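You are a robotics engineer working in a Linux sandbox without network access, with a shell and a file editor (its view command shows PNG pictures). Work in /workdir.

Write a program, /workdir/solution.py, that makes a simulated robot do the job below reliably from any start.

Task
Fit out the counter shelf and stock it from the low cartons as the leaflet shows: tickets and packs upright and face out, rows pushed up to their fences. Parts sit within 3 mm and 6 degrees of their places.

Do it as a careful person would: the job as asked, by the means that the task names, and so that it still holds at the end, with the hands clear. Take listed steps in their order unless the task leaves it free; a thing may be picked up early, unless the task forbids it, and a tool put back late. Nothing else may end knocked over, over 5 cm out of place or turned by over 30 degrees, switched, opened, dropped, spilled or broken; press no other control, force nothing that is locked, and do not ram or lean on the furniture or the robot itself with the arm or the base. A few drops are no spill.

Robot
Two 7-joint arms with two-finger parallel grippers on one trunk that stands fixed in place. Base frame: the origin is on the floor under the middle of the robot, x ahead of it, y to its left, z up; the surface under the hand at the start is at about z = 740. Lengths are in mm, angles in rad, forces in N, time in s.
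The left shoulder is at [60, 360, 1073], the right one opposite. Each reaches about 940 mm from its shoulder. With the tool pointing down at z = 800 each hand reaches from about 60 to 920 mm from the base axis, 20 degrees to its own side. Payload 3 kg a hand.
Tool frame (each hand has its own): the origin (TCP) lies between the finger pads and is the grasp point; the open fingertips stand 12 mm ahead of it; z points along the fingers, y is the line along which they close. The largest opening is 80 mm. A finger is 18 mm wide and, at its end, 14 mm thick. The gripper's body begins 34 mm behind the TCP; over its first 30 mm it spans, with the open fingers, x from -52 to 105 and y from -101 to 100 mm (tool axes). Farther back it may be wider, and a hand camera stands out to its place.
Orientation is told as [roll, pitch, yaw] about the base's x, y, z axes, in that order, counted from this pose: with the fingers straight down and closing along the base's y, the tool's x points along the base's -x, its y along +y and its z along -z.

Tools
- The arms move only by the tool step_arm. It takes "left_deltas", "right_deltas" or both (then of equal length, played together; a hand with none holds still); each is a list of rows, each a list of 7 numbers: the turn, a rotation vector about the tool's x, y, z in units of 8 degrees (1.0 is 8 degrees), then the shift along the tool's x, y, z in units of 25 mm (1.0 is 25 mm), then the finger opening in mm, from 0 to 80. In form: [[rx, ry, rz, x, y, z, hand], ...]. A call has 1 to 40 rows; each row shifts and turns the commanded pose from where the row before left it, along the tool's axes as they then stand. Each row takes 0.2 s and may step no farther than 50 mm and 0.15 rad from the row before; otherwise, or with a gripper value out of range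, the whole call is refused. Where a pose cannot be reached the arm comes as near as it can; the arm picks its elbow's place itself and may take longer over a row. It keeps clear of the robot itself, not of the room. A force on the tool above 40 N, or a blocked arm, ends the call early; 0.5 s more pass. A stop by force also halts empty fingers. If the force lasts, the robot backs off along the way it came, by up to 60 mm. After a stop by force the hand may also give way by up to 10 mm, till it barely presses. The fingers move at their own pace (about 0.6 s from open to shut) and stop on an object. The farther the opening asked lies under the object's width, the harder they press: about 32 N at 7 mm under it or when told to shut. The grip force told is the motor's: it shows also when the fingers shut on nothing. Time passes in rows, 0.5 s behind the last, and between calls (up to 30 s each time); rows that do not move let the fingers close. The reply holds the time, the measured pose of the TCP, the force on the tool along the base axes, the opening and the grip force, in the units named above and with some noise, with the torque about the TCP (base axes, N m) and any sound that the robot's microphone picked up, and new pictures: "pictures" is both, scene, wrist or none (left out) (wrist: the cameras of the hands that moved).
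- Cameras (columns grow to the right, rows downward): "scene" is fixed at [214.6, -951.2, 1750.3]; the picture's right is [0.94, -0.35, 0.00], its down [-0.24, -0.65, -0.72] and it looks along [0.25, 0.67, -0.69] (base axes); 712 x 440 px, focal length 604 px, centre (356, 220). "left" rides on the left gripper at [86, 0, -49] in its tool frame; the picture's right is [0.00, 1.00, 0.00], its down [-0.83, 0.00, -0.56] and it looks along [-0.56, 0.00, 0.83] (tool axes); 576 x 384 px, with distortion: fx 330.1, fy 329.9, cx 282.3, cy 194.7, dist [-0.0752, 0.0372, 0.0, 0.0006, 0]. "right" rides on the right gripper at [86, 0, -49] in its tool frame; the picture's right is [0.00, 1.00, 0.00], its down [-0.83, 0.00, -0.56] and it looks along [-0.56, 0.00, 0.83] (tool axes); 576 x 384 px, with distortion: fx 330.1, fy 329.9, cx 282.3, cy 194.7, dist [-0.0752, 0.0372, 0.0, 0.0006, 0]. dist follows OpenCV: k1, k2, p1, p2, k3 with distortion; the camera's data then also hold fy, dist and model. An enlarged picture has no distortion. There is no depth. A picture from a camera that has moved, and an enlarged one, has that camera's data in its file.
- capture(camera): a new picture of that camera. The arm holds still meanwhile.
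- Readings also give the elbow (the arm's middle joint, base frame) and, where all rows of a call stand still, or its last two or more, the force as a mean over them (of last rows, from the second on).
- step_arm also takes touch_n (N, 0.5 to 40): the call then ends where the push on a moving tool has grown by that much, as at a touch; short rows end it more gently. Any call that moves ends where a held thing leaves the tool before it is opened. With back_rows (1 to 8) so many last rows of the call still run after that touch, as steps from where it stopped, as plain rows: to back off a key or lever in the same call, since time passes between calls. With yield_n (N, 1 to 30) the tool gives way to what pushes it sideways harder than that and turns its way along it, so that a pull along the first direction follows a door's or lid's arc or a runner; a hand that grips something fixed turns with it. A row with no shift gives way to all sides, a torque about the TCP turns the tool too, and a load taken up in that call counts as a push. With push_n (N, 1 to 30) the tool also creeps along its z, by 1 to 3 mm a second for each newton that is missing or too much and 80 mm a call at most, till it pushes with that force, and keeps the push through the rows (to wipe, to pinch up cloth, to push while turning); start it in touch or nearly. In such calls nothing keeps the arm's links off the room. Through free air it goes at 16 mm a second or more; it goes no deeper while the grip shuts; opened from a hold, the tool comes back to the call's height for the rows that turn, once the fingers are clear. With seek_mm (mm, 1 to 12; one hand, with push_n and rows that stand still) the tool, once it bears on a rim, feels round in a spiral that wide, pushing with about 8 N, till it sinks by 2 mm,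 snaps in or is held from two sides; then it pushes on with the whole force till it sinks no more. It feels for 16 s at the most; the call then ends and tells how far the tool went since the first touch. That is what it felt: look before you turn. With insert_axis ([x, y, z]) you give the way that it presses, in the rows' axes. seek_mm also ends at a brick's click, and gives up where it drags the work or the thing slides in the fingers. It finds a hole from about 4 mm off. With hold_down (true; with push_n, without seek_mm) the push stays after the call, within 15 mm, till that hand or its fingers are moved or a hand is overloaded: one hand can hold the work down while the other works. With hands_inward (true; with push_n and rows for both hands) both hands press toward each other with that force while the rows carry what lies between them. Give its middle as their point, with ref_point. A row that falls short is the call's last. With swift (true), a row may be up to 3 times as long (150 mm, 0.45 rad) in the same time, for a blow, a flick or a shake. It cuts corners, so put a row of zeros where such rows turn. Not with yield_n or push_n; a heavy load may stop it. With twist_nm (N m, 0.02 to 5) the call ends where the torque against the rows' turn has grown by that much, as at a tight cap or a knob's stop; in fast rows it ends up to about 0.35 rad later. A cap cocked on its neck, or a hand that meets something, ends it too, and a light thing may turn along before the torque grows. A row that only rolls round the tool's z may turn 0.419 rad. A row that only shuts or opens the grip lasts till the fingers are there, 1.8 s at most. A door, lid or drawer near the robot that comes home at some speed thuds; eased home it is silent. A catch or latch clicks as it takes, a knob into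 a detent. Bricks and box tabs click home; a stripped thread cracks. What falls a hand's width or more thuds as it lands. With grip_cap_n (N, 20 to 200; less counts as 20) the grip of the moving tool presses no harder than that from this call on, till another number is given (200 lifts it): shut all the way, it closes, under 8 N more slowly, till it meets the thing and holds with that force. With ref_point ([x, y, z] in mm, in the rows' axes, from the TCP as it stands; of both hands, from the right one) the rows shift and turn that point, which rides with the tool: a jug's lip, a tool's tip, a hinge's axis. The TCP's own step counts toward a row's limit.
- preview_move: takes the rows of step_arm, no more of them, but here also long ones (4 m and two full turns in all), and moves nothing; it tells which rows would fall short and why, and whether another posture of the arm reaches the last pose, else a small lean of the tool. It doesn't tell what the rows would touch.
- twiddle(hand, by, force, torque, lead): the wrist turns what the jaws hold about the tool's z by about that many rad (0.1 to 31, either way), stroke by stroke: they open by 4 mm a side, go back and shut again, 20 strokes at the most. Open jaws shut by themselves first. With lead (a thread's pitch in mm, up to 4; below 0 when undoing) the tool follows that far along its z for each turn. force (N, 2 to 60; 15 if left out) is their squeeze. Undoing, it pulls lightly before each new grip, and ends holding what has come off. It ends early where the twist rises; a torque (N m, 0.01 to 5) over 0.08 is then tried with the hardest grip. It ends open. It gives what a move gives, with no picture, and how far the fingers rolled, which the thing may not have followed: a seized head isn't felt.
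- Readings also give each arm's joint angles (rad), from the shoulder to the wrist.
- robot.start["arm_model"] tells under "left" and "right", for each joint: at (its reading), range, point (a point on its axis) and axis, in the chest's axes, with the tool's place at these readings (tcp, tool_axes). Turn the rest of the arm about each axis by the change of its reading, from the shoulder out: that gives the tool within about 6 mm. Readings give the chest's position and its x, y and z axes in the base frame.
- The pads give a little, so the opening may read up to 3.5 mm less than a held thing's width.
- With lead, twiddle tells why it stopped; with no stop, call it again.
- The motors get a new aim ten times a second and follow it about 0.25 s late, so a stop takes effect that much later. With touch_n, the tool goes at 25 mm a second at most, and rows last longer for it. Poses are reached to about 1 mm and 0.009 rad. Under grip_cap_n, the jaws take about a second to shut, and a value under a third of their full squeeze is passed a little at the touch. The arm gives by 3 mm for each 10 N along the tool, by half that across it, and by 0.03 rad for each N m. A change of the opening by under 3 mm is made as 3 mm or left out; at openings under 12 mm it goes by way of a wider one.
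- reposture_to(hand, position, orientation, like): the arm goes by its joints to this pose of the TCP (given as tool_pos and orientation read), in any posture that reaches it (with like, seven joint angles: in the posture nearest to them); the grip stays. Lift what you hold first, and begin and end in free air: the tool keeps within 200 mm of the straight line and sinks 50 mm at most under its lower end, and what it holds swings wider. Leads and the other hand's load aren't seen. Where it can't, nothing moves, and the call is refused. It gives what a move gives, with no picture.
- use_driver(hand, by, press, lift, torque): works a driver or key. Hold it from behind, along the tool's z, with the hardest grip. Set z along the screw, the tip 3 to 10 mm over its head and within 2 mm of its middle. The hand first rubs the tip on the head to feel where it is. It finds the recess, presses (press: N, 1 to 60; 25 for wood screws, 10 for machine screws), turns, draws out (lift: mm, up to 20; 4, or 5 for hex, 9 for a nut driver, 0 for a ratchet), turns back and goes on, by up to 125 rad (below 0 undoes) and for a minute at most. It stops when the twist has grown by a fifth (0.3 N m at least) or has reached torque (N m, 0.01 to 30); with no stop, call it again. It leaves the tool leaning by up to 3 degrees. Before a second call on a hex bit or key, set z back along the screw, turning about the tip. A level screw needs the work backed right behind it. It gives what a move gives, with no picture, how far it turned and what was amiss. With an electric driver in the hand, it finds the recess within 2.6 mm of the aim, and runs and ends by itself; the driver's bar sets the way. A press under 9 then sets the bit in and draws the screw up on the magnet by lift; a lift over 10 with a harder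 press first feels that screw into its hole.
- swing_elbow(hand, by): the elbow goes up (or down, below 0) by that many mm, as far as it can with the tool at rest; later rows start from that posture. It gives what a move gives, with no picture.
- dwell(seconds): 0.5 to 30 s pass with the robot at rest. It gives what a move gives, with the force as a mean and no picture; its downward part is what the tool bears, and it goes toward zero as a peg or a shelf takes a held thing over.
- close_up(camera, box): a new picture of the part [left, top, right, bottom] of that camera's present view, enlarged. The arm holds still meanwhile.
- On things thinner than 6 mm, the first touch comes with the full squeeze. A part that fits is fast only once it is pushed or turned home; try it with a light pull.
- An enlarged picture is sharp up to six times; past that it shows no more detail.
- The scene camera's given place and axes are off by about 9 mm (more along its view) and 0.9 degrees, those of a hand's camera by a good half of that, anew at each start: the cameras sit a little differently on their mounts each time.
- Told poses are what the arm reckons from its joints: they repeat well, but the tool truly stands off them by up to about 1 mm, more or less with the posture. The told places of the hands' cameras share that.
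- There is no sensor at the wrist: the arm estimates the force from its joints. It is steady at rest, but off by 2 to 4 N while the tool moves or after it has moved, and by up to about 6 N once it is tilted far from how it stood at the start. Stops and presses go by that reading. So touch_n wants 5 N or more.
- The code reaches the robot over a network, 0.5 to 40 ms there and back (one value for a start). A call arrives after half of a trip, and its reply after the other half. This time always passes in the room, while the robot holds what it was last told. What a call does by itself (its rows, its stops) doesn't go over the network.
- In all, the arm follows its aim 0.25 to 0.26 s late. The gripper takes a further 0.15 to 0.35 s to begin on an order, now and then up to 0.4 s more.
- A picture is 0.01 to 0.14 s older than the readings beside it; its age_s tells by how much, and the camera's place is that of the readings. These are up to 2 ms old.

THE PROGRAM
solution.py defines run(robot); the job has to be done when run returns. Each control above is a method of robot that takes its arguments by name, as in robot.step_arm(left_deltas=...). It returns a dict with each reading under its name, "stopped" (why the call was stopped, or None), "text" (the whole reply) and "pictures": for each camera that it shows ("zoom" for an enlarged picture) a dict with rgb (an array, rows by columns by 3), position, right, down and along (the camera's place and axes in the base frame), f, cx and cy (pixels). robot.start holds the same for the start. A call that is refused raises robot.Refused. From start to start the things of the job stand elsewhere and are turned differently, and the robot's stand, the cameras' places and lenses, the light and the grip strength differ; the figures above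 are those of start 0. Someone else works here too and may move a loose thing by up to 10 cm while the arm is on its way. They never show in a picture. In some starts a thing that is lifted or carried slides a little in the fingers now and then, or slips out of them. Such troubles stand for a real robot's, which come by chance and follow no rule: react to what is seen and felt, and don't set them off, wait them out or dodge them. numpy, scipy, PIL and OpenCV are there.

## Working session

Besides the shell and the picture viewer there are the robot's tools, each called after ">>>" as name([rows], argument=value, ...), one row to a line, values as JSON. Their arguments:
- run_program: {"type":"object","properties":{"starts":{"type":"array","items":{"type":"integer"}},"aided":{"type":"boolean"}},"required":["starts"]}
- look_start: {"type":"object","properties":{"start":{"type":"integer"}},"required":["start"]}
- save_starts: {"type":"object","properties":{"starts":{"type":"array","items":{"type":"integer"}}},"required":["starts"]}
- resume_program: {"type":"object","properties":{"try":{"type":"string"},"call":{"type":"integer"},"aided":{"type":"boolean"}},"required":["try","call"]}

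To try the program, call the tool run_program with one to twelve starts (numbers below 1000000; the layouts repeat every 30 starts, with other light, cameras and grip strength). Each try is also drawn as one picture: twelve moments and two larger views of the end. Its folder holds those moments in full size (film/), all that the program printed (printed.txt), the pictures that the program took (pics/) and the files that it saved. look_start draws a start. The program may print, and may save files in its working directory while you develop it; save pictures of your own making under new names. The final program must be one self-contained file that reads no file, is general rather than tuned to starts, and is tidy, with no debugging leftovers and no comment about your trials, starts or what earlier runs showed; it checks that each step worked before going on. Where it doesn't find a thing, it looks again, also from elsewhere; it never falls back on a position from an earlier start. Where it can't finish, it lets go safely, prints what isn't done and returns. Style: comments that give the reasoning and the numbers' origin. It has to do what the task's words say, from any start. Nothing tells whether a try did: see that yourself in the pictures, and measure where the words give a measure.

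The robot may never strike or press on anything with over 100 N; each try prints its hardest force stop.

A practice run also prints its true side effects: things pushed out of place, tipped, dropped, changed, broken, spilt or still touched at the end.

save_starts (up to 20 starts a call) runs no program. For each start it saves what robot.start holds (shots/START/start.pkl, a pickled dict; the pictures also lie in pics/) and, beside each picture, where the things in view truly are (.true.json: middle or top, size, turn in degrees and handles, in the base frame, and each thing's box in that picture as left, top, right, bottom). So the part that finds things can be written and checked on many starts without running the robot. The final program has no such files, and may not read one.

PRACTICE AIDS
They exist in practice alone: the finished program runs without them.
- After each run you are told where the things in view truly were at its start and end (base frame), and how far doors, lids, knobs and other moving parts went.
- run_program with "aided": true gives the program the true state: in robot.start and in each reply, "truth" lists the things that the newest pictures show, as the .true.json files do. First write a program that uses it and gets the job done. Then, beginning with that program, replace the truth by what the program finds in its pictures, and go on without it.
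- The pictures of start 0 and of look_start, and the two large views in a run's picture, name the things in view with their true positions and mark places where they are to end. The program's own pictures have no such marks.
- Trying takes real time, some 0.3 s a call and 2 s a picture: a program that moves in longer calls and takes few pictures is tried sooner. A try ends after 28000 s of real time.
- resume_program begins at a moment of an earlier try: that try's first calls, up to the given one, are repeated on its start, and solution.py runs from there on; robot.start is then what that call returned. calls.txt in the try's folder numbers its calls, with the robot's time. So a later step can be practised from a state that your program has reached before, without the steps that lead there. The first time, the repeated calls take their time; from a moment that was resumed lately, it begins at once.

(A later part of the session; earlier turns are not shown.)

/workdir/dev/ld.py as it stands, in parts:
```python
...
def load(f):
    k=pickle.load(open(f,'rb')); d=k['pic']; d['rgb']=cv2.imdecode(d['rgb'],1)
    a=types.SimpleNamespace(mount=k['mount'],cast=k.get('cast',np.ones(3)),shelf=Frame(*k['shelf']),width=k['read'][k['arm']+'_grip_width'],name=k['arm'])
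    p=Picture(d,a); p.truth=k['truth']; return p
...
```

View /workdir/view/a.jpg

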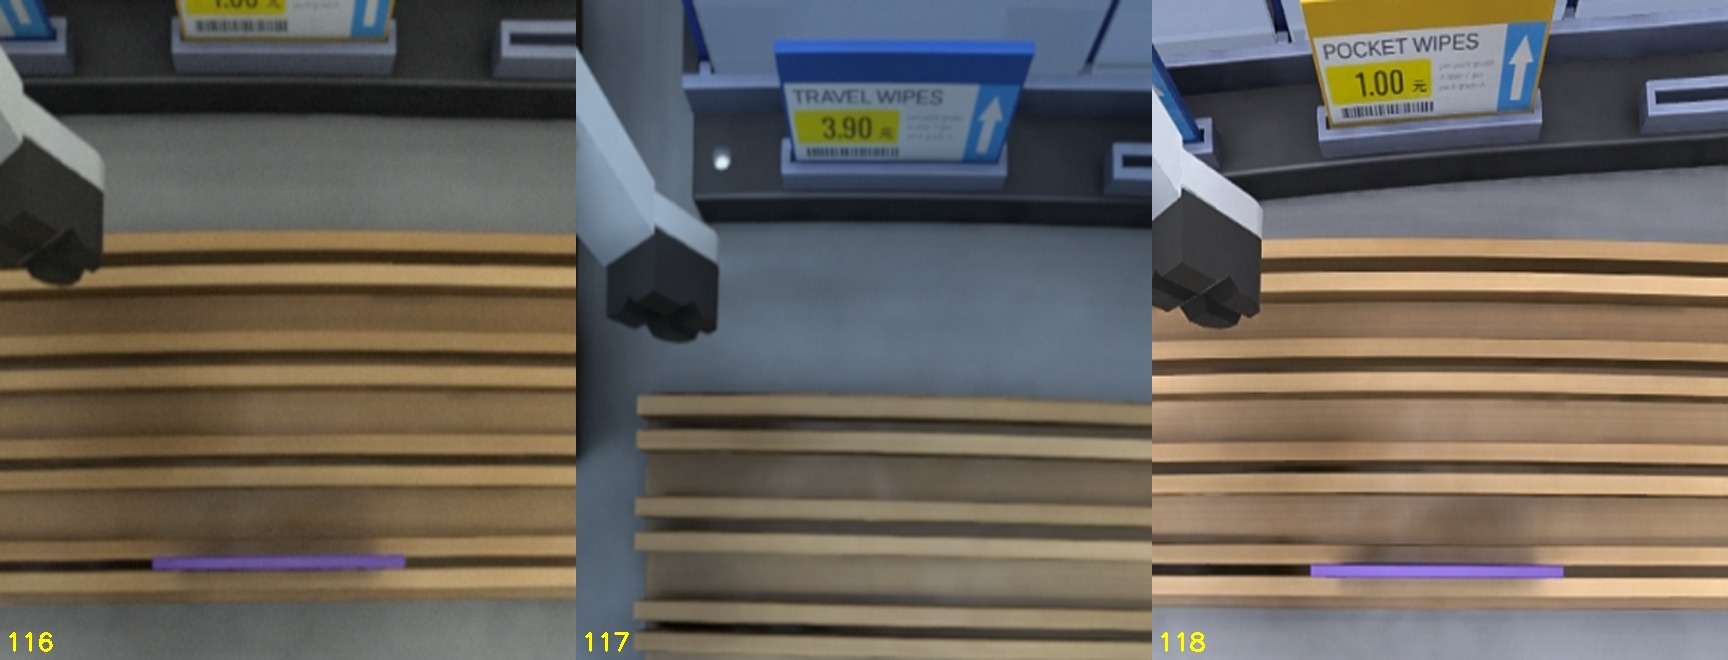

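```bash
cd /workdir; python3 - <<'EOF'
import cv2,json,glob,numpy as np
d='runs/071_start117'; ims=[]
for f in sorted(glob.glob(d+'/pics/*.json')):
    n=int(f.split('/')[-1][:3])
    if 235<n<340 and 'true' not in f and 'scene' not in f:
        j=json.load(open(f)); print(f.split('/')[-1],j['position'],np.round(j['along'],2))
        im=cv2.resize(cv2.imread(f[:-4]+'png'),(384,256),interpolation=cv2.INTER_AREA); cv2.putText(im,str(n),(5,250),0,.6,(0,255,255),2); ims.append(im)
while len(ims)%5: ims.append(0*ims[0])
cv2.imwrite('view/a.jpg',np.vstack([np.hstack(ims[i:i+5]) for i in range(0,len(ims),5)]),[1,88])
EOF
```

```text
236_left.json [440.3, 177.0, 963.2] [ 0.01  0.   -1.  ]
238_left.json [501.7, 177.8, 962.7] [-0. -0. -1.]
243_right.json [275.4, 189.2, 942.5] [ 0. -0. -1.]
245_right.json [266.2, 188.9, 940.7] [ 0. -0. -1.]
254_right.json [440.6, -36.1, 866.9] [ 0.    0.57 -0.82]
275_right.json [266.2, 189.6, 944.7] [-0.  0. -1.]
277_right.json [261.6, 192.2, 941.6] [-0.  0. -1.]
279_right.json [261.3, 193.4, 941.6] [ 0. -0. -1.]
281_right.json [318.6, 191.1, 940.9] [ 0. -0. -1.]
283_right.json [261.1, 193.2, 939.9] [-0.  0. -1.]
293_right.json [440.7, -36.4, 867.8] [ 0.01  0.56 -0.83]
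303_left.json [441.3, 47.3, 963.3] [ 0. -0. -1.]
305_left.json [501.3, 47.4, 962.9] [ 0. -0. -1.]
309_right.json [274.6, 64.7, 944.3] [ 0.  0. -1.]
319_right.json [440.6, -166.3, 867.5] [-0.    0.56 -0.83]
326_right.json [438.7, -79.3, 950.7] [ 0. -0. -1.]
328_right.json [498.8, -79.5, 950.1] [ 0. -0. -1.]
333_left.json [508.3, 416.6, 1151.4] [ 0. -0. -1.]
337_right.json [506.3, -299.1, 1139.5] [ 0.  0. -1.]
339_right.json [541.5, -294.0, 952.4] [-0.01 -0.   -1.  ]
```

View /workdir/view/a.jpg

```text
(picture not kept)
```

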